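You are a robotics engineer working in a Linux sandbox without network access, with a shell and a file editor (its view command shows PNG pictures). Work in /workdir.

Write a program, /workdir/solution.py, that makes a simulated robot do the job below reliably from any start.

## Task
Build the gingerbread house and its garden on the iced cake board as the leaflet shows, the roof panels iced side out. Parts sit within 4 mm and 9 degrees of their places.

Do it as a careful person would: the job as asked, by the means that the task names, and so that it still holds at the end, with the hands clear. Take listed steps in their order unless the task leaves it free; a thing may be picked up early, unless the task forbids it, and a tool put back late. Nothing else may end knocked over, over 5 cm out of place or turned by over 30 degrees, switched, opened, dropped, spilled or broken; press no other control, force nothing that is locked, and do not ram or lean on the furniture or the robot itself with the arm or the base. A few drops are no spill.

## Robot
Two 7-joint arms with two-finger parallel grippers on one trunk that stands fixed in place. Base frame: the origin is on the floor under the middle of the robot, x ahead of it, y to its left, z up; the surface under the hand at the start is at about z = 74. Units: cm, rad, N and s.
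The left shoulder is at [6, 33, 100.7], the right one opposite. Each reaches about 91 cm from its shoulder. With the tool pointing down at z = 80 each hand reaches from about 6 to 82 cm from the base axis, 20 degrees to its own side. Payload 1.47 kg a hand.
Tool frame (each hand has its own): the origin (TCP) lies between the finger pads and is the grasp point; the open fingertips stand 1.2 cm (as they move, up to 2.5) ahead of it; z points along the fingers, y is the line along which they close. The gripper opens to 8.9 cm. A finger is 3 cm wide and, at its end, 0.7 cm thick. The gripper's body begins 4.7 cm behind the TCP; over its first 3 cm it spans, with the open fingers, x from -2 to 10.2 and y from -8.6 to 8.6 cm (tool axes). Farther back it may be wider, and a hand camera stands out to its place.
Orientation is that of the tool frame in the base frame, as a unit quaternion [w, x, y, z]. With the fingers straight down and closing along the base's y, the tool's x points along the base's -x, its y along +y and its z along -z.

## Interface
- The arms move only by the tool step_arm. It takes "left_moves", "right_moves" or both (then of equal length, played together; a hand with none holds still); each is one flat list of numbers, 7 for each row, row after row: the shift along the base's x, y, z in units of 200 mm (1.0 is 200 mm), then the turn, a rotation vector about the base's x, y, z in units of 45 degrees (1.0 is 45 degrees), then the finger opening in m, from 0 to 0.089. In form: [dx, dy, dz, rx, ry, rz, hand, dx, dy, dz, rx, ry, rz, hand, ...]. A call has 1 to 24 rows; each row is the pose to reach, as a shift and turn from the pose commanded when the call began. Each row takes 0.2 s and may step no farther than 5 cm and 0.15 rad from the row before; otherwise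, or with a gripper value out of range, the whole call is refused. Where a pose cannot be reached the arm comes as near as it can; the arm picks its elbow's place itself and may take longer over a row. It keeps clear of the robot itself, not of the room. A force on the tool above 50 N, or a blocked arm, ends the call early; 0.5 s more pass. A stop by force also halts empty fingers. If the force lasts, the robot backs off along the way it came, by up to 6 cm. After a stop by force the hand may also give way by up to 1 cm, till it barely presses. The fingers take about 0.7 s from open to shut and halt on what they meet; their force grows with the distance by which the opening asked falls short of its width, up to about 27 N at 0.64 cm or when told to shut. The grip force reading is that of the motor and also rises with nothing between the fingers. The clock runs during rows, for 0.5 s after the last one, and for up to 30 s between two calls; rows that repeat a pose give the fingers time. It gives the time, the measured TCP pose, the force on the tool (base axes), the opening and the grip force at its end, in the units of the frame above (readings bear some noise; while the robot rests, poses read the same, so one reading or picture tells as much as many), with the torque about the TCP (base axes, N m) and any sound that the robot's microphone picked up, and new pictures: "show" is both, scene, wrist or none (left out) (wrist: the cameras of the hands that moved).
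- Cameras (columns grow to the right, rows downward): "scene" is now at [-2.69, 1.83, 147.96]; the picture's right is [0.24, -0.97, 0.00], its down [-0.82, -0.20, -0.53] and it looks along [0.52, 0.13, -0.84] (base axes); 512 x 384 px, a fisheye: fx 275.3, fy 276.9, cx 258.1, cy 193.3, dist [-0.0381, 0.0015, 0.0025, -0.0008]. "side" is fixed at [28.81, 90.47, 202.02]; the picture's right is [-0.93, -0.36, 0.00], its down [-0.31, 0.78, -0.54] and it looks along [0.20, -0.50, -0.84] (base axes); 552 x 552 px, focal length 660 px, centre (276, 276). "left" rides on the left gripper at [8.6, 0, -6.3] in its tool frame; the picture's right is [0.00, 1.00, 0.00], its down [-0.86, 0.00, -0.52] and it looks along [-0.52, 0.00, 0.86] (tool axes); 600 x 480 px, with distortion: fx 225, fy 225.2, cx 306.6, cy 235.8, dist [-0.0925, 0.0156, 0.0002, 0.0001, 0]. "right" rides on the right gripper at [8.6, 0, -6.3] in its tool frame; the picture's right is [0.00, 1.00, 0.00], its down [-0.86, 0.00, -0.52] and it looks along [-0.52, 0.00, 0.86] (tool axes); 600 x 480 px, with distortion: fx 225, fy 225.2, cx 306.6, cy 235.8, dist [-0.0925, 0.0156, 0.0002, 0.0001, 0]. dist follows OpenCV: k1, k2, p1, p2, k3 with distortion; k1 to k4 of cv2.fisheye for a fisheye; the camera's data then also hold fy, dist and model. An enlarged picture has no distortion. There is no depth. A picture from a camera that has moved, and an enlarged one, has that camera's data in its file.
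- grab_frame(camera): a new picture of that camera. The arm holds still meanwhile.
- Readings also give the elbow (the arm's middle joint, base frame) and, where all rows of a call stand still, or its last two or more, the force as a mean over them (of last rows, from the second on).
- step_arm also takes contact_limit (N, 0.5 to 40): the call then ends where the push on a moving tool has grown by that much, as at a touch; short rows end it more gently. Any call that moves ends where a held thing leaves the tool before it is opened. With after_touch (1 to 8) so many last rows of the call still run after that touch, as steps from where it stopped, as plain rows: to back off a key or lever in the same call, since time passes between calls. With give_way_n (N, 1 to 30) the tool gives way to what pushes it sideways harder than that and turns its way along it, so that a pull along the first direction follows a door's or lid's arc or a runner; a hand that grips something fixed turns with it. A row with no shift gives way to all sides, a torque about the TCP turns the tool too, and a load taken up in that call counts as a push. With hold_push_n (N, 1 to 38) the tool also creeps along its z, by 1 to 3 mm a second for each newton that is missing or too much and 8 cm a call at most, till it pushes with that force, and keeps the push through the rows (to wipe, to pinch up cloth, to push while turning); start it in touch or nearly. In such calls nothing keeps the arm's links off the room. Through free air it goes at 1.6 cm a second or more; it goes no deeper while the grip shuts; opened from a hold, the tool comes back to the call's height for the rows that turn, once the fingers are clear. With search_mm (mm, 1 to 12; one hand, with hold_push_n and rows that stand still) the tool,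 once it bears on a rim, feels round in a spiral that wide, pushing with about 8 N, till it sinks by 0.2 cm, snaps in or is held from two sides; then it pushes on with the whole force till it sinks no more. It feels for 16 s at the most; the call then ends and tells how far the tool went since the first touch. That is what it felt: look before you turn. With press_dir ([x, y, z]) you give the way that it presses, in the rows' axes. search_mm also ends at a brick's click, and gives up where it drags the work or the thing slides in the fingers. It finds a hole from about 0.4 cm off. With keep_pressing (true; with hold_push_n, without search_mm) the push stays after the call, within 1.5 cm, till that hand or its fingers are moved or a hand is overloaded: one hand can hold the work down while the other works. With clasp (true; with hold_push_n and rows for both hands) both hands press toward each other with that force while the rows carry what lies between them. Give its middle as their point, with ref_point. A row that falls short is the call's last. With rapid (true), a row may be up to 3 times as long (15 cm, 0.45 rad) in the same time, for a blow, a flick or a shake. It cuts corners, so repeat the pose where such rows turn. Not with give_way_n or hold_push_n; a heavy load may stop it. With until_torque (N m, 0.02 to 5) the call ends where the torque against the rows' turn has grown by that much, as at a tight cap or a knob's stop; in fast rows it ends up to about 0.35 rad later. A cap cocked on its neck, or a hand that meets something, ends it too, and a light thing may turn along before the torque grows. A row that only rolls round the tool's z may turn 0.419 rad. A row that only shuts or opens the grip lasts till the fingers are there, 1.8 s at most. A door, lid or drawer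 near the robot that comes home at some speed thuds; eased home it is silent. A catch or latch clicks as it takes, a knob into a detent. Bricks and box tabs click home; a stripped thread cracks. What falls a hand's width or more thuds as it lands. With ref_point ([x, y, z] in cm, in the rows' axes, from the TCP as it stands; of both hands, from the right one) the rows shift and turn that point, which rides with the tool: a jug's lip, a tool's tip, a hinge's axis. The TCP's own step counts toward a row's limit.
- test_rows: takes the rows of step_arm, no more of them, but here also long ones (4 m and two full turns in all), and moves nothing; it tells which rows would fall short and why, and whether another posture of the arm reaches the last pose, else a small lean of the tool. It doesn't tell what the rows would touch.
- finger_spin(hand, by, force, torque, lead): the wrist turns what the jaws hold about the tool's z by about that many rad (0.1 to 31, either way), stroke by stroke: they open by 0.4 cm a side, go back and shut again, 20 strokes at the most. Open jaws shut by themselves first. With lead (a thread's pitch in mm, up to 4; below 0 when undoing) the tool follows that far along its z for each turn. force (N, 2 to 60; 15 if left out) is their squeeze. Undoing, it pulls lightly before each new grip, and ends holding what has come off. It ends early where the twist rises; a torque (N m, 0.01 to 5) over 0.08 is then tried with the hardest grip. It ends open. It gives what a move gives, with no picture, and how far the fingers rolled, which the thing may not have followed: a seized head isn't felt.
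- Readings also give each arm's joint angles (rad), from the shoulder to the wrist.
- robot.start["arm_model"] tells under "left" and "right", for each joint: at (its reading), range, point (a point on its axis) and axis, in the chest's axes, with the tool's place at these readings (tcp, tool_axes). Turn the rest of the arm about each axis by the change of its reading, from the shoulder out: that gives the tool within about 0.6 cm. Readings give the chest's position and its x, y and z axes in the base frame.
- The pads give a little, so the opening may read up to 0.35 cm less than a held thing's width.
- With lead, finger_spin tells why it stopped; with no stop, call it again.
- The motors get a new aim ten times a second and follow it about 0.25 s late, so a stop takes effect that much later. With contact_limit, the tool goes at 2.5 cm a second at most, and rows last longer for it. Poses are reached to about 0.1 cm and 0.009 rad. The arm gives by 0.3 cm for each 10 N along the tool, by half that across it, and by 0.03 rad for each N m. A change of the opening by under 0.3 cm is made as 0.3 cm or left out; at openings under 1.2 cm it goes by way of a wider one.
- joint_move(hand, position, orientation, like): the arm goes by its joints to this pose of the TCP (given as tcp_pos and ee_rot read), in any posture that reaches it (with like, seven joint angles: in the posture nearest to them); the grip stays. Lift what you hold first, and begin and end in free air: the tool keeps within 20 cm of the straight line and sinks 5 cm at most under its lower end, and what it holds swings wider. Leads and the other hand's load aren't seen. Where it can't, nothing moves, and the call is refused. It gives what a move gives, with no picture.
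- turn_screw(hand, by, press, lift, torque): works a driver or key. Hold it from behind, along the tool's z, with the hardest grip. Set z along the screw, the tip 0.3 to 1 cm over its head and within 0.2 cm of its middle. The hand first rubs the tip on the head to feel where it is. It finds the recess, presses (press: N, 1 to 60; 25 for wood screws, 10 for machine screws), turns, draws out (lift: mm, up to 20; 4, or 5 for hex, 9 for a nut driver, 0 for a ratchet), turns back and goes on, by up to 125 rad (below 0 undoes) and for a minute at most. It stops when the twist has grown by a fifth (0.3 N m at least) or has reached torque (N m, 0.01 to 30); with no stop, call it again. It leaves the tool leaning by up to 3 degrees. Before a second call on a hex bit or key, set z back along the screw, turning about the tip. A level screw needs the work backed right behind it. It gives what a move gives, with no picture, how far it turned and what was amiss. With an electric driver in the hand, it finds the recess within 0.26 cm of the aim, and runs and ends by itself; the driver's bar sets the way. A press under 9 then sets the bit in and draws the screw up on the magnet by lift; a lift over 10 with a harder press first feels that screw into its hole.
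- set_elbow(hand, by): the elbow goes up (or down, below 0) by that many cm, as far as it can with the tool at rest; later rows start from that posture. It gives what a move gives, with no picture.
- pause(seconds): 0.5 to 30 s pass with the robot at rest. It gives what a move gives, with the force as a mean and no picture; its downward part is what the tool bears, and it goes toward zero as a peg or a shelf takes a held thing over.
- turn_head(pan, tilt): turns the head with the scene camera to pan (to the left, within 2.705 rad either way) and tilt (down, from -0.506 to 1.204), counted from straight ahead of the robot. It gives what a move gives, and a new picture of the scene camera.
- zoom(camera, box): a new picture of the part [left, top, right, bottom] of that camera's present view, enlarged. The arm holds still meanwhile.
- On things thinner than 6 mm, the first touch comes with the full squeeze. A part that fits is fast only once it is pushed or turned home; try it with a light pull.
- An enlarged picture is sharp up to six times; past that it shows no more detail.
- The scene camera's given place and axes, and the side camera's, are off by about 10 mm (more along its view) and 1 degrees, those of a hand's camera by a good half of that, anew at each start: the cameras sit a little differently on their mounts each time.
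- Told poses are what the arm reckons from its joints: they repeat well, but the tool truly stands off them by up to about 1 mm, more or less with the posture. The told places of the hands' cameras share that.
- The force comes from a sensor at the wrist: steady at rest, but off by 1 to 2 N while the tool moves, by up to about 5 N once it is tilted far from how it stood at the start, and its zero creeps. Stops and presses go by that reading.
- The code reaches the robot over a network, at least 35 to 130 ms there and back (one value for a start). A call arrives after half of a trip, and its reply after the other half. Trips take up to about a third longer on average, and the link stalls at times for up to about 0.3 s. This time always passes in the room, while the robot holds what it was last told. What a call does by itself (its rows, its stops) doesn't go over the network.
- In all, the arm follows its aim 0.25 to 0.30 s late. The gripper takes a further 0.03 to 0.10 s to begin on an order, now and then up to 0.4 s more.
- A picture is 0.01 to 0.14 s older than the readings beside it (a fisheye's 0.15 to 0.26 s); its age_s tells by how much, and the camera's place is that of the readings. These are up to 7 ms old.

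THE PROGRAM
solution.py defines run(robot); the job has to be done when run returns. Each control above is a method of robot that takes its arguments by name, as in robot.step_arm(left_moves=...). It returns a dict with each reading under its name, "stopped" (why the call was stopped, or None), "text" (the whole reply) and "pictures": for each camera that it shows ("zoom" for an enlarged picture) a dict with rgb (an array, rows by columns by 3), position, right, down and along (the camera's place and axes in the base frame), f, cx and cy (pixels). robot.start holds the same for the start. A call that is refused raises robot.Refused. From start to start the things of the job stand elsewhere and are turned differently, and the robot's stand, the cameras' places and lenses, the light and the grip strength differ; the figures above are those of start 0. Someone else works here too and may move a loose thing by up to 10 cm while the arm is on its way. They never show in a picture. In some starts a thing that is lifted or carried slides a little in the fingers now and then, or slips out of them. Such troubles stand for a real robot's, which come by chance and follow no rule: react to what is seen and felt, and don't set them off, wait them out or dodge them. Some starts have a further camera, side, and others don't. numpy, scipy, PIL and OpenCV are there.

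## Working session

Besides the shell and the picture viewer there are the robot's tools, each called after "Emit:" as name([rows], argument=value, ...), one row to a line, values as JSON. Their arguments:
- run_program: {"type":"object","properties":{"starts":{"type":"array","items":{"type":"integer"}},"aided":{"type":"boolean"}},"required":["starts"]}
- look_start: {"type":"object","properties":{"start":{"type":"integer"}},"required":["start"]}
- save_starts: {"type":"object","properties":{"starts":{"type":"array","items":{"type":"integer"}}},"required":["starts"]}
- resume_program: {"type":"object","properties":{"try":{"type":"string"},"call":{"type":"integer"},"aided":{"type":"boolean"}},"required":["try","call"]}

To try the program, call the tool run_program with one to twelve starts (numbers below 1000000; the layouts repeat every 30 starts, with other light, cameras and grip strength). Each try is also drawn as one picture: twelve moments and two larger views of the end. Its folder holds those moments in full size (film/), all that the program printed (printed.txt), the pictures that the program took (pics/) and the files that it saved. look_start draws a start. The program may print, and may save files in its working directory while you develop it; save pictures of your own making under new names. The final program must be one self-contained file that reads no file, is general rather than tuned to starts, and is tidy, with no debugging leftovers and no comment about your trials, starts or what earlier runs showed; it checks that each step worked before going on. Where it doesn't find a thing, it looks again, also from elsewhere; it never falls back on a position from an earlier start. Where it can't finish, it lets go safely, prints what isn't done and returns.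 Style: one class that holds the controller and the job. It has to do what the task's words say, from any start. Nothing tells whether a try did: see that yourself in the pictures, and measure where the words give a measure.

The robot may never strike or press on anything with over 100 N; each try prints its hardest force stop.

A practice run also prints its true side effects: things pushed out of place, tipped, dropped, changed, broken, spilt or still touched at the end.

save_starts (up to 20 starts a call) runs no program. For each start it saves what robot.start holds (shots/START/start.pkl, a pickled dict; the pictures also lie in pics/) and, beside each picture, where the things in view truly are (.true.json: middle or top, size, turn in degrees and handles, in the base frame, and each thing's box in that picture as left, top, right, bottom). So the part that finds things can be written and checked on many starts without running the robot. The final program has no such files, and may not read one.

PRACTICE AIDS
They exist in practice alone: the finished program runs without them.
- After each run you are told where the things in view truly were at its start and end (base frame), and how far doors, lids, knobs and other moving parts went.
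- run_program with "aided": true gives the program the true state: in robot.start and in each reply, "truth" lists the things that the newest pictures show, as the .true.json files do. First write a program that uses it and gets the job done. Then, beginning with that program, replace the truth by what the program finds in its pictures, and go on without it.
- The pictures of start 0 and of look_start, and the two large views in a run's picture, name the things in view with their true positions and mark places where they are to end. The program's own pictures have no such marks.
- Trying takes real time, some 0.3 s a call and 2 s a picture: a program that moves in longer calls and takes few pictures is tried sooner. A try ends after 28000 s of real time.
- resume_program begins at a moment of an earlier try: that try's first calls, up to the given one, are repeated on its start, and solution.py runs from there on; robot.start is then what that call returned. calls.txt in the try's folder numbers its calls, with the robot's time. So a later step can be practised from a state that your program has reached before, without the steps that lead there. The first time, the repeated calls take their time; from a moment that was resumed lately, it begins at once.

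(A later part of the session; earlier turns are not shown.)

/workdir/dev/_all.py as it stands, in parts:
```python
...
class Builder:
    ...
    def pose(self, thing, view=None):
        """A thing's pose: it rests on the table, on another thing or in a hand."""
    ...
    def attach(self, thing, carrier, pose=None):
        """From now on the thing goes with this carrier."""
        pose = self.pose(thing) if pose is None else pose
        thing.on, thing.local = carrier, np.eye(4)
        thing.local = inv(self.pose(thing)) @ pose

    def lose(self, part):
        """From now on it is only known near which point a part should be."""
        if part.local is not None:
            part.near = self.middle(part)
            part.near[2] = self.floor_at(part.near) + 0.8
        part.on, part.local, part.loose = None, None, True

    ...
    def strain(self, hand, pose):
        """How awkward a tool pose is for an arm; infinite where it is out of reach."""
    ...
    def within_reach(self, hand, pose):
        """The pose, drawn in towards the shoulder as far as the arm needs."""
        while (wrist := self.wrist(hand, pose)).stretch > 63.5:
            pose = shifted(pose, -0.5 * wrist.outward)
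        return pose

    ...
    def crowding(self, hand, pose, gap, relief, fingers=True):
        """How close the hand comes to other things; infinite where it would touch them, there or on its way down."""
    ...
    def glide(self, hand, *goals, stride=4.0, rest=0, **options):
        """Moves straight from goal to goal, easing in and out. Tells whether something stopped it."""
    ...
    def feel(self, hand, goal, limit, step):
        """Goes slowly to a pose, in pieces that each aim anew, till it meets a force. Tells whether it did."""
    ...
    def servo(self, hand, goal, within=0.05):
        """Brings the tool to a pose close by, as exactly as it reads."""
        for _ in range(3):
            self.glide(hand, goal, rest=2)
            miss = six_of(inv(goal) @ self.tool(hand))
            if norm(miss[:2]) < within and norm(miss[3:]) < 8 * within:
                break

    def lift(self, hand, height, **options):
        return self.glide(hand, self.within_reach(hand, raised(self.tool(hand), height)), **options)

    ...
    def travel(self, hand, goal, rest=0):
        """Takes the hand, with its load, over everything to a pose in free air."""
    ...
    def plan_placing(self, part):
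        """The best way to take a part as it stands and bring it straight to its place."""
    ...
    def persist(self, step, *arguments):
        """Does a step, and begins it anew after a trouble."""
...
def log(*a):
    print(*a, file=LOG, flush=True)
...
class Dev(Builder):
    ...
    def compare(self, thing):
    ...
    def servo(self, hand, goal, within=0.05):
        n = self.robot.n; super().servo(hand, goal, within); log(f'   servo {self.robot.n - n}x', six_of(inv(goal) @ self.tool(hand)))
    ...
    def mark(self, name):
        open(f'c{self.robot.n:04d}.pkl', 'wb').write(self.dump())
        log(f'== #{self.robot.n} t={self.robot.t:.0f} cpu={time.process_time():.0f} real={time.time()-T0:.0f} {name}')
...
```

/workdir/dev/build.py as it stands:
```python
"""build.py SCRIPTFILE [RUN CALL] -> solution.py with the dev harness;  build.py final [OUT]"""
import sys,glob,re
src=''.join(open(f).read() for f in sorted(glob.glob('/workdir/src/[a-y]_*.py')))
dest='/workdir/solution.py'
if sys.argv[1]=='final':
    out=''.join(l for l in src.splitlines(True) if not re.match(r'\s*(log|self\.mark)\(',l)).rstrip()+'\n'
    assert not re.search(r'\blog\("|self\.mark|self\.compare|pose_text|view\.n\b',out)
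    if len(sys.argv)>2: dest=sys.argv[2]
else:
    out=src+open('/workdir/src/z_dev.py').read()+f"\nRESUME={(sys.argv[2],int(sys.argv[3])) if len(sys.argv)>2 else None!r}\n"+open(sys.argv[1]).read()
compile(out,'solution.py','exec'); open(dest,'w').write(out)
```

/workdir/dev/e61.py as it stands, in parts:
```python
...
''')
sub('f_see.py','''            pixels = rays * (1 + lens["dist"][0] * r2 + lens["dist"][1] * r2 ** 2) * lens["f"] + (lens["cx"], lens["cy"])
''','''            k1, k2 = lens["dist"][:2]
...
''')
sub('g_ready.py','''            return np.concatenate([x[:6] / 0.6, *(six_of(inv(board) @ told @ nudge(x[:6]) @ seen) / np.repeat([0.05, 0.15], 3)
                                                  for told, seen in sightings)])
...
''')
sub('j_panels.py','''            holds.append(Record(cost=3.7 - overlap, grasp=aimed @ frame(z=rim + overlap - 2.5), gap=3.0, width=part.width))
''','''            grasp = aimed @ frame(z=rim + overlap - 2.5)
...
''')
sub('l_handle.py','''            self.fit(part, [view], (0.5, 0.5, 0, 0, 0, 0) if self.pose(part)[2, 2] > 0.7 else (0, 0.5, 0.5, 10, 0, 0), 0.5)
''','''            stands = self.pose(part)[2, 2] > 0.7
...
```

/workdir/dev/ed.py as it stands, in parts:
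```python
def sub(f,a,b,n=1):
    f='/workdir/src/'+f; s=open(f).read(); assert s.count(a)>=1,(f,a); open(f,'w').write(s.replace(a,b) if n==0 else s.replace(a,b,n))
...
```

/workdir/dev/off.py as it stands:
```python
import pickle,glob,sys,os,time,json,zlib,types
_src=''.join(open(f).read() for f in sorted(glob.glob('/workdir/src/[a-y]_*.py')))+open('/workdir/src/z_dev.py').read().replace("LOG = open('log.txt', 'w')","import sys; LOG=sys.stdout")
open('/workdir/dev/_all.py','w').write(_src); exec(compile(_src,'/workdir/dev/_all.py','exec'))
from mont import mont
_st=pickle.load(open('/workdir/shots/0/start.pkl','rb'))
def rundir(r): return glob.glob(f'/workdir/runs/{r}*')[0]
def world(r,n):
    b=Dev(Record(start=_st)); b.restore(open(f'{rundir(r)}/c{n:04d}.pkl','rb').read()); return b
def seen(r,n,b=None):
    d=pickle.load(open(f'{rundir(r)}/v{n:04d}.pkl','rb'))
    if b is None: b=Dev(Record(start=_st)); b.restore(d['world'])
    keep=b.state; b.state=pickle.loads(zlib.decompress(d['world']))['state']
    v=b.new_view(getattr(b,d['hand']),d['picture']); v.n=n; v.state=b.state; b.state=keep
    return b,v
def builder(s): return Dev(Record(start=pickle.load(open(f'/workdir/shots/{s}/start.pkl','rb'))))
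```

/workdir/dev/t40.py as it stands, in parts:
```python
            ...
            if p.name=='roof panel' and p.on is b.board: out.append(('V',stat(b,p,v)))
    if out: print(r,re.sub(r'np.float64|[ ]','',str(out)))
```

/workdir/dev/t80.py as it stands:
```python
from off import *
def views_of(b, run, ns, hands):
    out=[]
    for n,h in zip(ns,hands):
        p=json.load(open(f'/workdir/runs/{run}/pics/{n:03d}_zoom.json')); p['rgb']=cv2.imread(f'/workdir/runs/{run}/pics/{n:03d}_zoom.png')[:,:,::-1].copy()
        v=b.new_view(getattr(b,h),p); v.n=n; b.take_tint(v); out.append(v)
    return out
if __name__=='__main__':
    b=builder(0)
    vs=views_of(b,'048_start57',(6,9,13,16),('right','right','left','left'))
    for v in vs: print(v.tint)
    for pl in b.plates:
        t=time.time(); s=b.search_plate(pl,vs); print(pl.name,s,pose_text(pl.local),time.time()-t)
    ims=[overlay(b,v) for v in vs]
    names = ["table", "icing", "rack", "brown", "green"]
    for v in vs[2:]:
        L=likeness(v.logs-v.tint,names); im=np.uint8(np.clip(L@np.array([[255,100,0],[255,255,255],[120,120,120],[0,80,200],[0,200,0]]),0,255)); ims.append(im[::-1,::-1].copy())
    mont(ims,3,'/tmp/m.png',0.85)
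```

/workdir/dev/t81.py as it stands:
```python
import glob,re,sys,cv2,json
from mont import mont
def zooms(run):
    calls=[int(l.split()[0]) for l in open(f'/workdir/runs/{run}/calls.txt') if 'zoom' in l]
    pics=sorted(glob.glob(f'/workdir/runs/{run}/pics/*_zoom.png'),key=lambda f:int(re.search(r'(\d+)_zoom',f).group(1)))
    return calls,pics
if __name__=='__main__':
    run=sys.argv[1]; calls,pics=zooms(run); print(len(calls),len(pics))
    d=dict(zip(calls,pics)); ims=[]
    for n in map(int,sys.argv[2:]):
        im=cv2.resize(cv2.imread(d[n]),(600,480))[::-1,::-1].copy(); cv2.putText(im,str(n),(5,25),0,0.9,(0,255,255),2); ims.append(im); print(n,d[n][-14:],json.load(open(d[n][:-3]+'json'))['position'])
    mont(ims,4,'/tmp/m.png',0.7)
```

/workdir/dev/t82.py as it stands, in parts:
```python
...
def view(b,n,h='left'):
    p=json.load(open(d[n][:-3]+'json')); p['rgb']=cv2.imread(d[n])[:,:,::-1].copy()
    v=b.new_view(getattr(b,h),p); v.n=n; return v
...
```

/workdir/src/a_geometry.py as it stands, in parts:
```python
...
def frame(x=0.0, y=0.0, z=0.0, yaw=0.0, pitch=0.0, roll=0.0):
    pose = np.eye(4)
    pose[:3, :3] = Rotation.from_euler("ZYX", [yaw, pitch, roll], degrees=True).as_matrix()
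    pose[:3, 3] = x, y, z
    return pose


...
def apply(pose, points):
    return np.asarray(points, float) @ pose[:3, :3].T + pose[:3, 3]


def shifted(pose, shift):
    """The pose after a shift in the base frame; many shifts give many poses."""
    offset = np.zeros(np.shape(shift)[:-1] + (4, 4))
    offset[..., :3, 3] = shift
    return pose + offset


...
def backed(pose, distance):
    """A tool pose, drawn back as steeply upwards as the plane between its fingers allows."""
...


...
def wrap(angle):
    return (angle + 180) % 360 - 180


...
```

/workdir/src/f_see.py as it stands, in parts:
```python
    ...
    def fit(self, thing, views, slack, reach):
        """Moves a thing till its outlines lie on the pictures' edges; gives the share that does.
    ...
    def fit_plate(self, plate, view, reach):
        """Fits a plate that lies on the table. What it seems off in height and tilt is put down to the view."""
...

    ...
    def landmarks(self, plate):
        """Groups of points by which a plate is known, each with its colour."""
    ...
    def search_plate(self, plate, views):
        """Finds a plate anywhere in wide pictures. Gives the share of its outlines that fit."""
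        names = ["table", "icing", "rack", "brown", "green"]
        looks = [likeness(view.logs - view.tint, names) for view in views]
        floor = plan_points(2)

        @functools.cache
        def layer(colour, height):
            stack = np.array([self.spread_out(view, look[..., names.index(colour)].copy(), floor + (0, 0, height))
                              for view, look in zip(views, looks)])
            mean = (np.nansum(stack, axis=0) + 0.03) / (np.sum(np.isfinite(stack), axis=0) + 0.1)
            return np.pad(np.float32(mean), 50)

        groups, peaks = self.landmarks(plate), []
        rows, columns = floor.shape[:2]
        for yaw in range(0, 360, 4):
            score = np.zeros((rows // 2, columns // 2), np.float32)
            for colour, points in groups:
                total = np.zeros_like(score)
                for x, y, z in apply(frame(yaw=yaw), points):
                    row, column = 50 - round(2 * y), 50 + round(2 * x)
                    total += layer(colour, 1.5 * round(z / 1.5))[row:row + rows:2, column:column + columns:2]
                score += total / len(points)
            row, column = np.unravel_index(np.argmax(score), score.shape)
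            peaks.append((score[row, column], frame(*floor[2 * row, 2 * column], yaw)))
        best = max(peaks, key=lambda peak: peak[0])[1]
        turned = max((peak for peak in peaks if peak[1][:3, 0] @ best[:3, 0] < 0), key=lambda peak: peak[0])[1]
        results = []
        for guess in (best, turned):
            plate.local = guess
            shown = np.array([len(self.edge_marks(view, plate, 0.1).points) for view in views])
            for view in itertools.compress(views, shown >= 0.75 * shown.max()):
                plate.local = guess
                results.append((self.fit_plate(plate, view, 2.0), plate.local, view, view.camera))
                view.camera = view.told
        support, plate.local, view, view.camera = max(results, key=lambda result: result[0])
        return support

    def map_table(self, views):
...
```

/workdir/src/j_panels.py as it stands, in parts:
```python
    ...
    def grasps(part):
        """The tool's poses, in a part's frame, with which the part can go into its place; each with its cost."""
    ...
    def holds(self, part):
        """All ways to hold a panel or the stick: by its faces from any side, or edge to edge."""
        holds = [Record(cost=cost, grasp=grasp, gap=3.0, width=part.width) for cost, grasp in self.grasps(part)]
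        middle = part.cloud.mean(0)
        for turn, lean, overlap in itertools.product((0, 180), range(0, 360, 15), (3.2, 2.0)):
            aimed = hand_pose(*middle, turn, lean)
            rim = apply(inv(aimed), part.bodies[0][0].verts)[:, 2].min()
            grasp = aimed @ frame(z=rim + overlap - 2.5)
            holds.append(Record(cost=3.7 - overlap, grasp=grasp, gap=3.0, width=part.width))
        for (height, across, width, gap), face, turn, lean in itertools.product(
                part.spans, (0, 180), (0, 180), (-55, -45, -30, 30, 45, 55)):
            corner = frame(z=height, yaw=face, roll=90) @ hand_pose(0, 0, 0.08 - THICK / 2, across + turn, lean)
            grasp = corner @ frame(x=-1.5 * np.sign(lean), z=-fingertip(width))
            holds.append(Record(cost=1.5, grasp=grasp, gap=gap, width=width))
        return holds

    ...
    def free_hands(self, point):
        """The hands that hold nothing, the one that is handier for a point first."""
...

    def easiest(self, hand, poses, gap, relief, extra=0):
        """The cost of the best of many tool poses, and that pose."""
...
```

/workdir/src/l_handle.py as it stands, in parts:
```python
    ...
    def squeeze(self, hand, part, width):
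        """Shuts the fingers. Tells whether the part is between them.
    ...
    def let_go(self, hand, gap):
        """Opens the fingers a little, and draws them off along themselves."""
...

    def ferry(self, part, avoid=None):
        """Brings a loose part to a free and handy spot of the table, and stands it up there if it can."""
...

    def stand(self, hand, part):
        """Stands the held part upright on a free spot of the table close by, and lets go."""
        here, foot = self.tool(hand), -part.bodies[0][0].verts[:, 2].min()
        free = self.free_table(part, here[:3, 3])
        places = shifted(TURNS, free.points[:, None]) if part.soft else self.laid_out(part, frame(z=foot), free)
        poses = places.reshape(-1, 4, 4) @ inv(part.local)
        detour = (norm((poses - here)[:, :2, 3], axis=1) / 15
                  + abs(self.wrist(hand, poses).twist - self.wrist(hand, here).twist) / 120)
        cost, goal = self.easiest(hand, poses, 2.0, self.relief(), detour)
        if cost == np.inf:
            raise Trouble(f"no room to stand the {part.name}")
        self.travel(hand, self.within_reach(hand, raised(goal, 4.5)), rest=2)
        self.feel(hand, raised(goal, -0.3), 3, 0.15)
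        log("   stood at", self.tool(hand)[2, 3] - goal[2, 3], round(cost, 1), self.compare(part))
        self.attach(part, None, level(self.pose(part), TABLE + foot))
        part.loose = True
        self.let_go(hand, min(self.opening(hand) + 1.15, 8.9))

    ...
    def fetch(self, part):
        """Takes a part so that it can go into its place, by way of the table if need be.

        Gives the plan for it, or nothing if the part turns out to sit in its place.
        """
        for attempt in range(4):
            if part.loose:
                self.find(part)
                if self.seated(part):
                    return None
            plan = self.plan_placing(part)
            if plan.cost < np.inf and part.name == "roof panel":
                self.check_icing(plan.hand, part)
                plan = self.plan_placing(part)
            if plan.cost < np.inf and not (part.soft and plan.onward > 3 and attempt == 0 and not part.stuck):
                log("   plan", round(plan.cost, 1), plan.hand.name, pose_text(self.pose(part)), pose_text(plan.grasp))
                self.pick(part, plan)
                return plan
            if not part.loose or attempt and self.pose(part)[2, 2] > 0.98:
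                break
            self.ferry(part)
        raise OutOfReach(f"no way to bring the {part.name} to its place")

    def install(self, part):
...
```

```bash
cd /workdir/dev; sed -n 45,94p ../src/b_models.py | grep -v "^$"; grep -n "def level" -A5 ../src/a_geometry.py; grep -n "def backed" -A5 ../src/a_geometry.py; sed -n 1,100p ../src/h_layout.py | grep -v "^$"; cat ed.py; cat s2.py
```

```text
    """A panel, from the right half of its outline.
    grip is the height at which the TCP holds it, entry how far it sinks into its place.
    span tells how it can be held edge to edge: the height, the turn of the hand, the width and the opening.
    stands are the turns in its own plane at which it stays upright on the table.
    """
    outline = half + [(-x, z) for x, z in half[::-1] if x > 0]
    return flat_kind(outline, [(mesh(prism(outline, THICK)), colour)], grip=grip, entry=entry, width=THICK,
                     spans=[span], stands=stands, foot=2 * max(x for x, z in half if z == 0))
def candy_stick():
    along = frame(pitch=90)
    bands = [lathe([(0.55, x - 0.4), (0.55, x + 0.4)], along) for x in np.arange(-3, 4) * 1.57]
    bodies = [(mesh(*bands), "red"), (mesh(lathe([(0.54, -5.5), (0.54, 5.5)], along)), "icing")]
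    return flat_kind([(5.2, -0.55), (5.2, 0.55), (-5.2, 0.55), (-5.2, -0.55)], bodies,
                     grip=2.0, entry=1.0, width=1.1, spans=[], stands=(0,))
def gumdrop_kind(colour):
    shape = mesh(lathe([(0.895, 0.0), (0.84, 1.15), (0.65, 1.62), (0.3, 1.8)], n=24))
    return Record(bodies=[(shape, colour)], area=2.7, size=2.4, soft=True, entry=0.27, width=1.75)
WAIST = 0.7     # the height on a gumdrop at which it is held
HEAD = [(1.03 * np.cos(a), 5.15 + 1.03 * np.sin(a)) for a in np.radians([-30, -5, 20, 45, 75])]
KINDS = {
    "wall": panel("brown", 5.7, RAIL, (3.2, 0, 6.4, 7.8),
                  [(5, 0), (5, 6.4), (4.22, 6.4), (4.02, 6.2), (4.02, 3.18), (3.18, 3.18), (3.18, 6.2), (2.98, 6.4)],
                  stands=(0, 90, -90)),
    "gable": panel("brown", 10.6, 6.4, (2.0, 90, 8.16, 8.32),
                   [(3.88, 0), (4.08, 0.2), (4.08, 3.22), (4.92, 3.22), (4.92, 0.2), (5.12, 0),
                    (6, 0), (6, 4.6), (7.2, 5.85), (6.65, 6.4), (6, 5.8), (0, 11.8)]),
    "roof panel": panel("brown", 8.3, 2.8, (4.2, 0, 8.4, 8.9), [(5.75, 0), (5.75, 8.4)], stands=(0, 180, 90, -90)),
    "candy stick": candy_stick(),
    "tree foot": panel("green", 4.6, RAIL, (2.6, 90, 4.0, 6.2),
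                       [(2.6, 0), (1.6, 2.6), (2, 2.6), (1.05, 4.95), (0.62, 4.95), (0.42, 4.75), (0.42, 2.4)]),
    "tree top": panel("green", 7.8, 5.0, (2.6, 90, 4.0, 6.2),
                      [(0.42, 2.5), (0.42, 0.2), (0.62, 0), (2.6, 0), (1.6, 2.6), (2, 2.6), (1.15, 5), (1.5, 5),
                       (0.12, 7.55)]),
    "fence": panel("brown", 3.9, RAIL, (2.05, 90, 7.0, 8.2),
                   [(3.5, 0), (3.5, 2.5), (2.8, 3.3), (2.1, 2.5), (1.4, 3.3), (0.7, 2.5), (0, 3.3)]),
    "man": panel("brown", 5.6, RAIL, (3.4, 90, 4.6, 6.0),
                 [(0, 1.55), (0.35, 0), (1.7, 0), (1.0, 2.95), (2.08, 2.9), (2.3, 3.4), (2.08, 3.95), (1.0, 4.27),
                  (0.55, 4.3)] + HEAD),
    **{f"{colour} gumdrop": gumdrop_kind(colour) for colour in ("yellow", "red", "purple", "orange")},
}
ON_RIDGE = ("roof panel", "candy stick")      # nothing guides these along the ridge
CARRIES = {"wall": "gable", "gable": "roof panel", "roof panel": "candy stick", "tree foot": "tree top"}
80:def level(pose, height):
81-    """The same place and heading, but upright and at the given height."""
82-    return frame(*pose[:2, 3], height, heading(pose[:3, 0]))
83-
84-
85-def hand_pose(x, y, z, turn=0.0, lean=0.0, roll=0.0):
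55:def backed(pose, distance):
56-    """A tool pose, drawn back as steeply upwards as the plane between its fingers allows."""
57-    return shifted(pose, distance * unit((0, 0, 1) - pose[2, 1] * pose[:3, 1]))
58-
59-
60-def unit(vector):
    # ------------------------------------------------------------ bringing the plates within reach
    def strays(self):
        """The parts that stand or lie on the table itself."""
        return [part for part in self.parts if part.on is None and part.local is not None]
    def corners(self, thing):
        """The outline of a plate on the table, or of a square round a part."""
        if any(thing is plate for plate in self.plates):
            return apply(thing.local, thing.bodies[0][0].verts)[:, :2]
        return self.middle(thing)[:2] + (thing.size / 2 + 0.3) * grid((-1, 1), (-1, 1))
    def apart(self, a, b, offsets):
        """The gap between the outlines of two things, with b shifted by the offsets."""
        axes = np.array([(np.cos(turn), np.sin(turn)) for thing in (a, b)
                         for turn in np.radians(heading(self.pose(thing)[:3, 0]) + np.arange(0, 360, 90))])
        gaps = (self.corners(b) @ axes.T).min(0) - (self.corners(a) @ axes.T).max(0)
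        return np.max(gaps + offsets[..., :2] @ axes.T, axis=-1)
    def passes(self, a, b, start, end, margin=1.5):
        """Whether b gets by a on its way from one offset to another."""
        start, end = np.broadcast_arrays(start, end)
        least = min(margin, self.apart(a, b, np.zeros(2)) - 0.2)
        return self.apart(a, b, np.linspace(start, end, 14)).min(0) > least
    def effort(self, plate, shifts):
        """For each shift of a plate, how hard the work at it would be, and the shift itself."""
        far = norm(shifts, axis=1)
        total = 0.35 * far + 3 * (far > 0)
        for part in self.parts:
            if part.done or plate is not self.board and (part.rack is not plate or part.loose):
                continue
            spots, lift = (self.places(part), part.entry + 2) if plate is self.board else ([part.home], 8)
            hands, spots = (self.hands, [part.place]) if part.soft else ([part.rack.hand], spots)
            total += np.min([cost + sum(self.strain(hand, shifted(raised(plate.local @ spot @ grasp, up), shifts))
                                        for up in (0, lift)) / 2
                             for hand in hands for spot in spots for cost, grasp in self.grasps(part)], axis=0)
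        brink = norm(shifts[:, None] - shifts[np.isinf(total)], axis=-1) < 2.2
        total += 6 * brink.any(1)
        room = cv2.erode(np.uint8(self.table & ~self.barred), disc(1.5 / CELL))
        on_table = sample(room, on_plan(self.corners(plate) + shifts[:, None, :2]), cv2.INTER_NEAREST).all(1)
        total[~on_table & (far > 0)] = np.inf
        for stray in self.strays():
            total += (30 if stray.stuck else 3) * ~self.passes(stray, plate, 0, shifts)
        return total
    def plan_layout(self, least):
        """The shifts, in their order, that bring every part and place within easy reach."""
        shifts = grid(np.arange(-36, 10, 1.5), np.arange(-30, 30.1, 1.5), (0,))
        efforts = [self.effort(plate, shifts) for plate in self.plates]
        efforts[0] += 20 * (norm(shifts, axis=1) < least)
        best, plan = np.inf, None
        for index in np.argsort(efforts[0])[:250]:
            total, moves, board = efforts[0][index], [(self.board, shifts[index])], shifts[index]
            if total + efforts[1].min() + efforts[2].min() >= best:
                break
            for rack, effort in zip(self.plates[1:], efforts[1:]):
                passes = functools.partial(self.passes, self.board, rack)
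                before = passes(0, shifts) & passes(shifts, shifts - board)
                after = passes(0, -board) & passes(-board, shifts - board)
                tight = np.maximum(5 - self.apart(self.board, rack, shifts - board), 0) ** 2 / 5
                costs = np.where(before | after, effort + tight, np.inf)
                choice = np.argmin(costs)
                total += costs[choice]
                moves.insert(len(moves) if after[choice] else 0, (rack, shifts[choice]))
            (first, one), (second, other) = (move for move in moves if move[0] is not self.board)
            if total < best and self.passes(first, second, 0, -one) and self.passes(first, second, -one, other - one):
                best, plan = total, moves
        if plan is None:
            raise Trouble("the board and the racks cannot be brought within reach")
        return [(plate, shift) for plate, shift in plan if shift.any()]
    def arrange(self, least=0):
        """Draws the board, by some least way, and the racks within easy reach. Parts in their way are cleared first."""
        self.release()
        plan = self.plan_layout(least)
        log("   layout", [(plate.name, shift) for plate, shift in plan])
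        swept = np.zeros(PLAN.size[::-1], np.uint8)
        for plate, shift in plan:
            outline = on_plan(np.vstack([self.corners(plate), self.corners(plate) + shift[:2]]))
            cv2.fillConvexPoly(swept, cv2.convexHull(np.int32(outline)), 1)
        for plate, shift in plan:
            for stray in self.strays():
                if not (stray.stuck or self.passes(stray, plate, 0, shift)):
                    self.find(stray)
                    self.ferry(stray, swept > 0)
            self.drawn.append((plate, plate.local[:3, 3]))
            self.slide(plate, plate.local[:3, 3] + shift)
    def put_back(self):
        """Slides the board and the racks back to where they stood, as far as their ways are free."""
        while self.drawn:
            plate, origin = self.drawn[-1]
            others = [other for other in self.plates + self.strays() if other is not plate]
            for share in (1, 0.8, 0.6):
                shift = share * (origin - plate.local[:3, 3])
                if all(self.passes(other, plate, 0, shift, 0.3) for other in others):
                    self.slide(plate, plate.local[:3, 3] + shift)
                    break
def sub(f,a,b,n=1):
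    f='/workdir/src/'+f; s=open(f).read(); assert s.count(a)>=1,(f,a); open(f,'w').write(s.replace(a,b) if n==0 else s.replace(a,b,n))
def method(f,name,text):
    """replace a method (and its decorators) by text"""
    import re
    f='/workdir/src/'+f; s=open(f).read()
    m=re.search(r'(    @\w+\n)?    def '+name+r'\(.*?(?=\n\n    (def |@|# ---)|\Z)',s,re.S); assert m,name
    tail=s[m.end():]
    if not text.strip(): tail=tail[2:]
    open(f,'w').write(s[:m.start()]+text.strip('\n')+(tail if tail or not text.strip() else '\n'))
def script(b):
    log('cwd', os.getcwd())
    b.run()
```

```bash
cd /workdir/dev && cp -r ../src src_bak8 && python - <<'E'
from ed import *
sub('f_see.py','''        groups, peaks = self.landmarks(plate), []
        rows, columns = floor.shape[:2]
        for yaw in range(0, 360, 4):
            score = np.zeros((rows // 2, columns // 2), np.float32)
            for colour, points in groups:
                total = np.zeros_like(score)
                for x, y, z in apply(frame(yaw=yaw), points):
                    row, column = 50 - round(2 * y), 50 + round(2 * x)
                    total += layer(colour, 1.5 * round(z / 1.5))[row:row + rows:2, column:column + columns:2]
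                score += total / len(points)
            row, column = np.unravel_index(np.argmax(score), score.shape)
            peaks.append((score[row, column], frame(*floor[2 * row, 2 * column], yaw)))
        best = max(peaks, key=lambda peak: peak[0])[1]
        turned = max((peak for peak in peaks if peak[1][:3, 0] @ best[:3, 0] < 0), key=lambda peak: peak[0])[1]
        results = []
        for guess in (best, turned):
            plate.local = guess
''','''        rows, columns = floor.shape[:2]
        yaws, spots, results = np.arange(0, 360, 4), floor[::2, ::2], []
        scores = np.zeros((len(yaws), *spots.shape[:2]), np.float32)
        for (colour, points), (yaw, score) in itertools.product(self.landmarks(plate), zip(yaws, scores)):
            total = np.zeros_like(score)
            for x, y, z in apply(frame(yaw=yaw), points):
                row, column = 50 - round(2 * y), 50 + round(2 * x)
                total += layer(colour, 1.5 * round(z / 1.5))[row:row + rows:2, column:column + columns:2]
            score += total / len(points)
        for _ in range(6):
            turn, row, column = np.unravel_index(np.argmax(scores), scores.shape)
            plate.local = guess = frame(*spots[row, column], yaws[turn])
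            scores[(abs(wrap(yaws - yaws[turn])) < 60)[:, None, None] & (norm(spots - guess[:3, 3], axis=-1) < 10)] = 0
''')
sub('f_see.py','''        """Finds a plate anywhere in wide pictures. Gives the share of its outlines that fit."""''','''        """Fits a plate at the places where wide pictures look most like it. Gives the best share of its outlines."""''')
sub('g_ready.py','< 0.35:','< 0.42:')
sub('j_panels.py','''        for (height, across, width, gap), face, turn, lean in itertools.product(
                part.spans, (0, 180)''','''        steep_gable = part.name == "gable" and abs(self.pose(part)[2, 1]) < 0.6     # fingers would catch in its slots
        for (height, across, width, gap), face, turn, lean in itertools.product(
                [] if steep_gable else part.spans, (0, 180)''')
sub('l_handle.py','''    def stand(self, hand, part):''','''    def straighten(self, part):
        """Tips a leaning panel upright on its foot, with a hand that does not lean along. Tells whether it set to."""
        leaning = self.pose(part)
        lean = np.degrees(np.arctan2(leaning[2, 1], leaning[2, 2]))
        if part.soft or not part.spans or not 4 < abs(lean) < 26:
            return False
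        upright, relief = leaning @ frame(roll=-lean), self.relief(part)
        aside = (part.grip - 0.8) * np.tan(np.radians(-lean)) * upright[:3, 1]
        ends = upright @ np.array([grasp for _, grasp in self.grasps(part)])
        for gap, hand in itertools.product((3.6, 2.6), self.free_hands(leaning[:3, 3])):
            onward = [self.strain(hand, end) + self.crowding(hand, end, gap, relief) for end in ends]
            cost, start = self.easiest(hand, shifted(ends, aside), gap, relief, np.array(onward))
            log("   straighten", round(lean, 1), gap, hand.name, cost, aside, self.compare(part))
            if cost < np.inf:
                hand.gap = gap
                self.travel(hand, self.within_reach(hand, backed(start, 7)), rest=2)
                self.servo(hand, backed(start, 4), 0.08)
                if not self.feel(hand, start, 3, 0.35):
                    self.feel(hand, shifted(start, -aside), 3, 0.25)
                    self.squeeze(hand, part, part.width)
                    self.attach(part, part.on, upright)
                self.let_go(hand, gap)
                return True
        return False

    def stand(self, hand, part):''')
sub('l_handle.py','''                break
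            self.ferry(part)
''','''                break
            if not self.straighten(part):
                self.ferry(part)
''')
E
grep -n "def wrap" -A3 ../src/a_geometry.py; grep -n "def frame" -A14 ../src/a_geometry.py; grep -n "def shifted" -A8 ../src/a_geometry.py; python t80.py; head -30 t72.py
```

```text
76:def wrap(angle):
77-    return (angle + 180) % 360 - 180
78-
79-
20:def frame(x=0.0, y=0.0, z=0.0, yaw=0.0, pitch=0.0, roll=0.0):
21-    pose = np.eye(4)
22-    pose[:3, :3] = Rotation.from_euler("ZYX", [yaw, pitch, roll], degrees=True).as_matrix()
23-    pose[:3, 3] = x, y, z
24-    return pose
25-
26-
27-def nudge(six):
28-    """The pose of a shift and a rotation vector, or many such."""
29-    rows = np.reshape(six, (-1, 6))
30-    poses = np.tile(np.eye(4), (len(rows), 1, 1))
31-    poses[:, :3, :3] = Rotation.from_rotvec(rows[:, 3:], degrees=True).as_matrix()
32-    poses[:, :3, 3] = rows[:, :3]
33-    return poses.reshape(np.shape(six)[:-1] + (4, 4))
34-
44:def shifted(pose, shift):
45-    """The pose after a shift in the base frame; many shifts give many poses."""
46-    offset = np.zeros(np.shape(shift)[:-1] + (4, 4))
47-    offset[..., :3, 3] = shift
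48-    return pose + offset
49-
50-
51-def raised(pose, height):
52-    return shifted(pose, (0, 0, height))
[4.85 5.01 5.11]
[4.73 4.89 4.99]
[4.73 4.9  5.  ]
[4.57 4.76 4.86]
   fit board v[6] reach 2.0 support 0.99 moved [-0.81 -0.02 -0.49  0.12 -0.33 -1.12] 
   fit board v[9] reach 2.0 support 0.90 moved [-0.61  0.19 -0.75  0.32 -0.22 -1.21] 
   fit board v[13] reach 2.0 support 0.99 moved [-0.61  0.32  0.65 -0.14  0.09 -1.62] 
   fit board v[16] reach 2.0 support 0.94 moved [-0.63  0.06  0.85 -0.17  0.08 -1.65] 
   fit board v[9] reach 2.0 support 0.22 moved [ 0.13 -1.09 -0.66 -0.08  0.11  2.18] 
   fit board v[16] reach 2.0 support 0.31 moved [ 0.18 -1.08  0.88  0.09 -0.21  2.27] 
   fit board v[6] reach 2.0 support 0.01 moved [-0.35 -0.66  0.14  0.02 -0.06 -2.04] 
   fit board v[13] reach 2.0 support 0.01 moved [ 0.04 -1.17  0.03  0.01 -0.   -1.19] 
   fit board v[16] reach 2.0 support 0.04 moved [-0.08 -0.23 -0.19  0.   -0.05  8.32] 
   fit board v[9] reach 2.0 support 0.13 moved [-0.15  1.47  0.59 -0.16  0.44 -0.95] 
   fit board v[13] reach 2.0 support 0.09 moved [ 0.33  0.96 -1.71  0.04  0.04 -1.94] 
   fit board v[16] reach 2.0 support 0.17 moved [-0.17  0.44  0.62 -0.06 -0.03  1.02] 
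   fit board v[9] reach 2.0 support 0.14 moved [-0.77  0.45 -0.28 -0.29 -0.45 -1.81] 
   fit board v[13] reach 2.0 support 0.15 moved [-0.19 -0.24 -0.85  0.18 -0.06 -1.16] 
   fit board v[16] reach 2.0 support 0.11 moved [-0.54  0.01  0.62  0.12 -0.24 -0.36] 
board 0.9901960784313726 [65.34  4.6  74.  ] ypr [-93.62   0.     0.  ] 7.032891273498535
   fit house rack v[6] reach 2.0 support 0.37 moved [-0.46 -0.25 -0.74  1.01 -0.98 -1.37] 
   fit house rack v[9] reach 2.0 support 0.25 moved [-0.16 -0.07 -0.85  0.25 -0.22 -1.47] 
   fit house rack v[6] reach 2.0 support 0.33 moved [ 0.38  0.23 -0.63 -0.36 -0.13  2.51] 
   fit house rack v[9] reach 2.0 support 0.27 moved [ 0.16  0.08 -0.87 -0.39  0.31  2.51] 
   fit house rack v[13] reach 2.0 support 0.78 moved [ 0.34  0.28  0.37 -0.33 -0.11 -1.96] 
   fit house rack v[16] reach 2.0 support 0.81 moved [ 0.3  -0.01  0.7  -0.4  -0.43 -1.87] 
   fit house rack v[13] reach 2.0 support 0.41 moved [-0.26  0.12  0.42  0.46  0.22  2.06] 
   fit house rack v[16] reach 2.0 support 0.40 moved [-0.23  0.39  0.62 -0.17  0.69  2.12] 
   fit house rack v[6] reach 2.0 support 0.11 moved [-1.34  0.09  1.13  0.37  0.03  0.8 ] 
   fit house rack v[9] reach 2.0 support 0.17 moved [-0.35 -0.01  0.19 -0.01 -0.12  0.55] 
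   fit house rack v[6] reach 2.0 support 0.16 moved [-0.29 -0.   -0.72  0.5   0.11 -1.42] 
house rack 0.8102981029810298 [63.02 35.7  74.  ] ypr [-85.86   0.     0.  ] 7.761913299560547
   fit garden rack v[6] reach 2.0 support 0.78 moved [-0.43 -0.17 -0.54  0.84  0.1  -1.35] 
   fit garden rack v[9] reach 2.0 support 0.83 moved [-0.13 -0.07 -1.06  0.34 -0.32 -1.5 ] 
   fit garden rack v[6] reach 2.0 support 0.23 moved [-0.33 -0.06 -0.33  1.49 -0.73 -1.53] 
   fit garden rack v[9] reach 2.0 support 0.33 moved [-0.1   0.02 -1.04  0.37 -0.07 -1.49] 
   fit garden rack v[9] reach 2.0 support 0.39 moved [ 0.89 -0.16 -1.14  0.19 -0.18  2.81] 
   fit garden rack v[16] reach 2.0 support 0.35 moved [ 0.15 -0.4   0.67 -0.37  0.57  1.73] 
   fit garden rack v[6] reach 2.0 support 0.34 moved [ 0.31 -0.45 -0.71 -0.95 -0.64 -1.33] 
   fit garden rack v[9] reach 2.0 support 0.27 moved [ 0.13 -0.16 -0.71 -0.19 -0.01 -1.48] 
   fit garden rack v[9] reach 2.0 support 0.24 moved [ 0.34 -0.54 -0.57 -0.71 -0.25  2.51] 
   fit garden rack v[16] reach 2.0 support 0.27 moved [-0.53  0.16  0.28 -0.1   0.43  1.99] 
garden rack 0.8328173374613003 [ 64.92 -25.87  74.  ] ypr [-89.5   0.    0. ] 10.938684225082397
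from off import *
import re
Dev.quiet=1
rs=sorted(glob.glob('/workdir/runs/039_*')+glob.glob('/workdir/runs/040_*')+glob.glob('/workdir/runs/043_*'))
for r in rs[int(sys.argv[1])::2]:
    L=open(r+'/log.txt').read(); out=[]
    for n in re.findall(r'   hover .*\n   fit board v\[(\d+)\]',L):
        b,v=seen(os.path.basename(r),int(n))
        part=b.load(v.hand)
        be=[o for o in b.parts if b.bears(o,part) and not b.covered(o)]
        if not be: continue
        b.track(b.board,v)
        out.append(part.name[:6]+' '+' '.join(f'{b.coverage(o,[v]):.2f}' for o in be))
    print(os.path.basename(r),' | '.join(out),flush=True)
```

```bash
cd /workdir/dev && python - <<'E'
from ed import *
sub('f_see.py','''                results.append((self.fit_plate(plate, view, 2.0), plate.local, view, view.camera))
                view.camera = view.told
        support, plate.local, view, view.camera = max(results, key=lambda result: result[0])
        return support
''','''                support = self.fit_plate(plate, view, 2.0) * min(1, shown.max() / 60)
                log("   candidate", plate.name, shown, round(support, 2))
                results.append((support, plate.local, view, view.camera))
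                view.camera = view.told
            if max(result[0] for result in results) > 0.65:
                break
        support, plate.local, view, view.camera = max(results, key=lambda result: result[0])
        return support
''')
E
cat > s8.py <<'E'
def script(b):
    log('cwd', os.getcwd())
    b.persist(b.survey); b.mark('surveyed'); b.persist(b.arrange); b.mark('arranged')
    for step in range(4):
        b.persist(b.catch_up, b.parts[:step + 1])
E
python build.py /workdir/dev/s8.py
cat > t83.py <<'E'
from t80 import *
from t81 import zooms
import off
Dev.quiet=1
rs=sorted(glob.glob('/workdir/runs/048_*')+glob.glob('/workdir/runs/041_*'))
for r in rs[int(sys.argv[1])::int(sys.argv[2])]:
    r=os.path.basename(r); calls,pics=zooms(r); b=builder(0)
    ns=[int(os.path.basename(p).split('_')[0]) for p in pics[:4]]
    vs=views_of(b,r,ns,('right','right','left','left'))
    print('R',r,[round(b.search_plate(pl,vs),2) for pl in b.plates],flush=True)
E
nproc; (for i in 0 1 2; do python t83.py $i 3 > /tmp/t83_$i.txt 2>&1 & done; wait); grep -h "^R" /tmp/t83_*.txt | sed 's/np.float64//g' | sort; grep -h candidate /tmp/t83_*.txt | awk '{print}' | sed -n 1,12p; grep -c candidate /tmp/t83_*.txt
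```

```text
2
R 041_start20 [(0.91), (0.72), (0.81)]
R 041_start21 [(0.88), (0.82), (0.84)]
R 041_start22 [(0.99), (0.79), (0.81)]
R 041_start23 [(0.88), (0.77), (0.85)]
R 041_start24 [(0.98), (0.81), (0.89)]
R 041_start25 [(0.97), (0.78), (0.78)]
R 041_start26 [(0.99), (0.8), (0.84)]
R 041_start27 [(0.99), (0.86), (0.8)]
R 041_start28 [(1.0), (0.7), (0.86)]
R 041_start29 [(0.95), (0.74), (0.78)]
R 048_start50 [(0.98), (0.76), (0.85)]
R 048_start51 [(0.99), (0.69), (0.9)]
R 048_start52 [(0.99), (0.75), (0.82)]
R 048_start53 [(0.95), (0.9), (0.82)]
R 048_start54 [(0.94), (0.76), (0.8)]
R 048_start55 [(0.97), (0.84), (0.83)]
R 048_start56 [(1.0), (0.86), (0.86)]
R 048_start57 [(0.99), (0.81), (0.83)]
R 048_start58 [(1.0), (0.87), (0.88)]
R 048_start59 [(0.92), (0.83), (0.82)]
R 048_start61 [(0.89), (0.81), (0.81)]
R 048_start62 [(0.98), (0.83), (0.82)]
   candidate board [289 395 570 343] 0.91
   candidate house rack [  0  34 542 278] 0.72
   candidate garden rack [315 323  83 305] 0.81
   candidate garden rack [315 323  83 305] 0.81
   candidate garden rack [315 323  83 305] 0.78
   candidate board [481 317 465 157] 0.84
   candidate board [481 317 465 157] 0.88
   candidate house rack [ 39 260 364 381] 0.77
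   candidate house rack [ 39 260 364 381] 0.77
   candidate garden rack [282 327  12 195] 0.82
   candidate garden rack [282 327  12 195] 0.85
   candidate board [394 407 469 347] 0.15
/tmp/t83_0.txt:53
/tmp/t83_1.txt:45
/tmp/t83_2.txt:51
```

Emit:
run_program(starts=[52,57], aided=true)

```text
start 52: the program ran to its end; ended at 556 s after 223 calls; force stops 0; side effects: none; picture: runs/049_start52/film.png
truly, at the start (base frame, cm): iced cake board middle [66.6, 6.5, 75.0], turned -92.0 degrees; gingerbread wall middle [51.7, 46.0, 78.2], turned -91.0 degrees; gingerbread gable middle [69.5, 39.2, 80.9], turned -91.0 degrees; gingerbread roof panel middle [57.5, 39.5, 79.2], turned -91.0 degrees; tree foot middle [70.5, -20.3, 77.5], turned -92.0 degrees; tree top middle [76.0, -20.6, 78.8], turned -92.0 degrees; gingerbread man middle [65.0, -20.1, 78.1], turned -92.0 degrees; gingerbread fence middle [59.5, -19.4, 76.6], turned -92.0 degrees; gingerbread wall middle [51.4, 33.2, 78.2], turned -91.0 degrees; gingerbread gable middle [75.0, 39.1, 80.9], turned -91.0 degrees; gingerbread roof panel middle [63.3, 39.4, 79.2], turned -91.0 degrees; tree foot middle [70.1, -30.3, 77.5], turned -92.0 degrees; tree top middle [75.6, -30.6, 78.8], turned -92.0 degrees; gingerbread man middle [64.6, -30.1, 78.1], turned -92.0 degrees; gingerbread fence middle [59.1, -30.4, 76.6], turned -92.0 degrees; candy stick middle [65.8, 28.9, 76.3], turned -1.0 degrees
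truly, at the end (base frame, cm): iced cake board middle [50.3, 6.4, 75.0], turned -92.0 degrees; gingerbread wall middle [55.0, 10.8, 78.6], turned 179.0 degrees; gingerbread gable middle [58.4, 6.2, 81.3], turned -92.0 degrees; gingerbread roof panel middle [54.8, 39.4, 79.2], turned -92.0 degrees; tree foot middle [66.2, -21.9, 77.5], turned -93.0 degrees; tree top middle [71.6, -22.1, 78.8], turned -93.0 degrees; gingerbread man middle [60.7, -21.6, 78.1], turned -93.0 degrees; gingerbread fence middle [55.2, -20.9, 76.6], turned -93.0 degrees; gingerbread wall middle [54.7, 1.8, 78.6], turned 179.0 degrees; gingerbread gable middle [51.3, 6.3, 81.3], turned -92.0 degrees; gingerbread roof panel middle [60.6, 39.3, 79.2], turned -92.0 degrees; tree foot middle [65.7, -31.9, 77.5], turned -93.0 degrees; tree top middle [71.1, -32.1, 78.8], turned -93.0 degrees; gingerbread man middle [60.2, -31.6, 78.1], turned -93.0 degrees; gingerbread fence middle [54.7, -31.8, 76.6], turned -93.0 degrees; candy stick middle [62.9, 28.8, 76.3], turned -2.0 degrees
Setback: the wall did not go into its place.

start 57: the program ran to its end; ended at 568 s after 220 calls; force stops 0; side effects: none; picture: runs/049_start57/film.png
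truly, at the start (base frame, cm): iced cake board middle [65.0, 4.4, 75.0], turned -94.0 degrees; gingerbread wall middle [51.1, 41.0, 78.2], turned -86.0 degrees; gingerbread gable middle [69.5, 35.9, 80.9], turned -86.0 degrees; gingerbread roof panel middle [57.5, 35.1, 79.2], turned -86.0 degrees; tree foot middle [71.0, -21.0, 77.5], turned -90.0 degrees; tree top middle [76.5, -21.0, 78.8], turned -90.0 degrees; gingerbread man middle [65.5, -21.0, 78.1], turned -90.0 degrees; gingerbread fence middle [60.0, -20.5, 76.6], turned -90.0 degrees; gingerbread wall middle [52.0, 28.2, 78.2], turned -86.0 degrees; gingerbread gable middle [75.0, 36.3, 80.9], turned -86.0 degrees; gingerbread roof panel middle [63.3, 35.5, 79.2], turned -86.0 degrees; tree foot middle [71.0, -31.0, 77.5], turned -90.0 degrees; tree top middle [76.5, -31.0, 78.8], turned -90.0 degrees; gingerbread man middle [65.5, -31.0, 78.1], turned -90.0 degrees; gingerbread fence middle [60.0, -31.5, 76.6], turned -90.0 degrees; candy stick middle [66.7, 25.3, 76.3], turned 4.0 degrees
truly, at the end (base frame, cm): iced cake board middle [53.1, 4.4, 75.0], turned -93.0 degrees; gingerbread wall middle [57.8, 8.5, 78.6], turned -3.0 degrees; gingerbread gable middle [61.1, 3.9, 81.3], turned -93.0 degrees; gingerbread roof panel middle [54.4, 37.6, 79.2], turned -87.0 degrees; tree foot middle [66.7, -23.8, 77.5], turned -89.0 degrees; tree top middle [72.1, -23.8, 78.8], turned -89.0 degrees; gingerbread man middle [61.2, -23.9, 78.1], turned -89.0 degrees; gingerbread fence middle [55.6, -23.5, 76.6], turned -89.0 degrees; gingerbread wall middle [57.3, -0.4, 78.6], turned 177.0 degrees; gingerbread gable middle [53.9, 4.2, 81.3], turned 87.0 degrees; gingerbread roof panel middle [60.2, 37.9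, 79.2], turned -87.0 degrees; tree foot middle [66.8, -33.8, 77.5], turned -89.0 degrees; tree top middle [72.2, -33.8, 78.8], turned -89.0 degrees; gingerbread man middle [61.3, -33.9, 78.1], turned -89.0 degrees; gingerbread fence middle [55.8, -34.5, 76.6], turned -89.0 degrees; candy stick middle [63.6, 27.6, 76.3], turned 3.0 degrees
```

```bash
cd /workdir; grep -n "TROUBLE\|stopped\|sank\|searched\|^==\|straighten\|stood\|slid\|hover\|gripped\|plan " runs/049_start52/log.txt | cut -c1-260 | tail -42; grep -n "TROUBLE\|^==" runs/049_start57/log.txt | cut -c1-200
```

```text
52:   gripped 1.4623893805309733 1.68 6.7
53:   #67 stopped: stopped in row 12 (right hand): the force on the tool changed by as much as was asked; the
56:   #77 stopped: stopped in row 10 (right hand): the force on the tool changed by as much as was asked; the
58:   slid [2.7, -1.1, -0.8] -0.09000000000000341
61:   #92 stopped: stopped in row 9 (left hand): the force on the tool changed by as much as was asked; the c
63:   slid [1.1, 0.6, -2.7] -0.1600000000000108
66:   #106 stopped: stopped in row 7 (right hand): the force on the tool changed by as much as was asked; the 
68:   slid [2.6, 1.0, -4.4] 0.11999999999999034
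70:== #113 t=296 cpu=50 real=345 arranged
71:   plan 3.4 left [49.01 46.08 75.  ] ypr [-91.62   0.     0.  ] [0.  0.  5.7] ypr [180.   0. 180.]
75:   gripped 0 0.64 27.7
76:   hover 0.64 27.1  true-belief [ 0.07  0.05 -0.04] yaw -0.4 tilt 0
80:   sank [-0.03 -0.03 -0.03 -0.12 -0.23  0.05] 0.03 [-0.9, 1.1, 2.3]  true-belief [ 0.   -0.01 -0.03] yaw -0.4 tilt 0
85:== #132 t=340 cpu=53 real=395 put wall
86:   plan 3.3 left [48.68 33.22 75.  ] ypr [-91.6   0.    0. ] [0.  0.  5.7] ypr [180.   0. 180.]
90:   gripped 0 0.64 27.5
91:   hover 0.64 27.2  true-belief [ 0.    0.   -0.65] yaw 0.1 tilt 0
95:   #146 stopped: stopped in row 6 (left hand): the force on the tool changed by as much as was asked; the c
96:   sank [-0.04 -0.02 -0.64 -0.11  0.12  0.05] 0.64 [-0.5, 0.6, 0.2]  true-belief [ 0.05 -0.02 -0.64] yaw -0.4 tilt 0
97:   #147 stopped: stopped in row 4 (left hand): it sank and bears again, or is held from two sides; the comm
98:   searched [-0.27 -0.08 -0.74 -0.1   1.15 -0.98] 0.74 [0.8, 0.4, 0.1]  true-belief [ 0.08  0.04 -0.64] yaw -0.4 tilt 1
99:   #151 stopped: stopped in row 13 (left hand): the force on the tool changed by as much as was asked; the 
100:   stood at 0.6200658470607436 1.4  true-belief [ 0.09  0.01 -0.62] yaw -0.2 tilt 0
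101:TROUBLE the wall did not go into its place
102:== #154 t=398 cpu=55 real=475 trouble
106:   plan 0.3 left [68.14 12.93 74.02] ypr [-134.3     0.17    0.27] [0.  0.  5.7] ypr [180.   0. 180.]
110:   gripped 0 0.64 27.1
111:   hover 0.64 27.4  true-belief [ 0.1   0.05 -0.02] yaw -0.2 tilt 0
115:   sank [ 0.   -0.03 -0.03 -0.12 -0.11  0.25] 0.03 [-0.6, 0.6, 2.2]  true-belief [ 0.08  0.02 -0.03] yaw -0.2 tilt 0
120:== #181 t=460 cpu=62 real=559 put wall
121:   plan 1.1 left [66.84 39.15 75.  ] ypr [-91.61   0.     0.  ] [ 0.   0.  10.6] ypr [ -0.   0. 180.]
125:   gripped 0 0.6 27.6
126:   hover 0.6 27.3  true-belief [-0.14 -0.   -0.06] yaw -0.1 tilt 0
130:   sank [-0.01  0.05  0.01 -0.17 -0.32  0.41] -0.01 [-0.2, 0.5, 0.2]  true-belief [-0.12 -0.01  0.01] yaw -0.1 tilt 0
135:== #203 t=509 cpu=66 real=632 put gable
136:   plan 0.9 left [72.32 38.88 75.  ] ypr [-91.51   0.     0.  ] [ 0.   0.  10.6] ypr [ -0.   0. 180.]
140:   gripped 0 0.6 27.2
141:   hover 0.6 27.1  true-belief [-0.01 -0.04 -0.68] yaw -0.4 tilt 1
145:   #219 stopped: stopped in row 17 (left hand): the force on the tool changed by as much as was asked; the 
146:   sank [ 0.05 -0.06 -0.67 -0.08 -0.08 -0.11] 0.67 [-0.3, 0.3, -0.2]  true-belief [-0.01  0.01 -0.67] yaw -0.5 tilt 0
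151:== #223 t=556 cpu=68 real=702 put gable
152:== #223 t=556 cpu=68 real=702 end
55:== #47 t=145 cpu=39 real=190 surveyed
85:== #134 t=374 cpu=55 real=422 arranged
100:== #155 t=421 cpu=58 real=483 put wall
115:== #176 t=465 cpu=61 real=541 put wall
130:== #197 t=513 cpu=64 real=612 put gable
145:== #220 t=568 cpu=68 real=695 put gable
146:== #220 t=568 cpu=68 real=695 end
```

```bash
cd /workdir/dev && cat > s9.py <<'E'
def script(b):
    part, hand = b.parts[3], b.left
    plan = b.plan_placing(part); hand.gap = 3.0
    pose = b.pose(part) @ plan.grasp
    b.travel(hand, b.within_reach(hand, backed(pose, 7)), rest=2)
    b.glide(hand, pose, stride=1.5)
    out = b.pose(part)[:3, 1] * np.sign(b.pose(part)[0, 1])
    b.feel(hand, shifted(pose, 3.4 * out), 3, 0.3)
    b.lift(hand, 7, stride=1.0)
    log('leaned', b.compare(part)); b.lose(part); b.mark('leaned')
    b.persist(b.catch_up, b.parts[:4])
E
python build.py /workdir/dev/s9.py 049_start52 203
```

```text
(no output)
```

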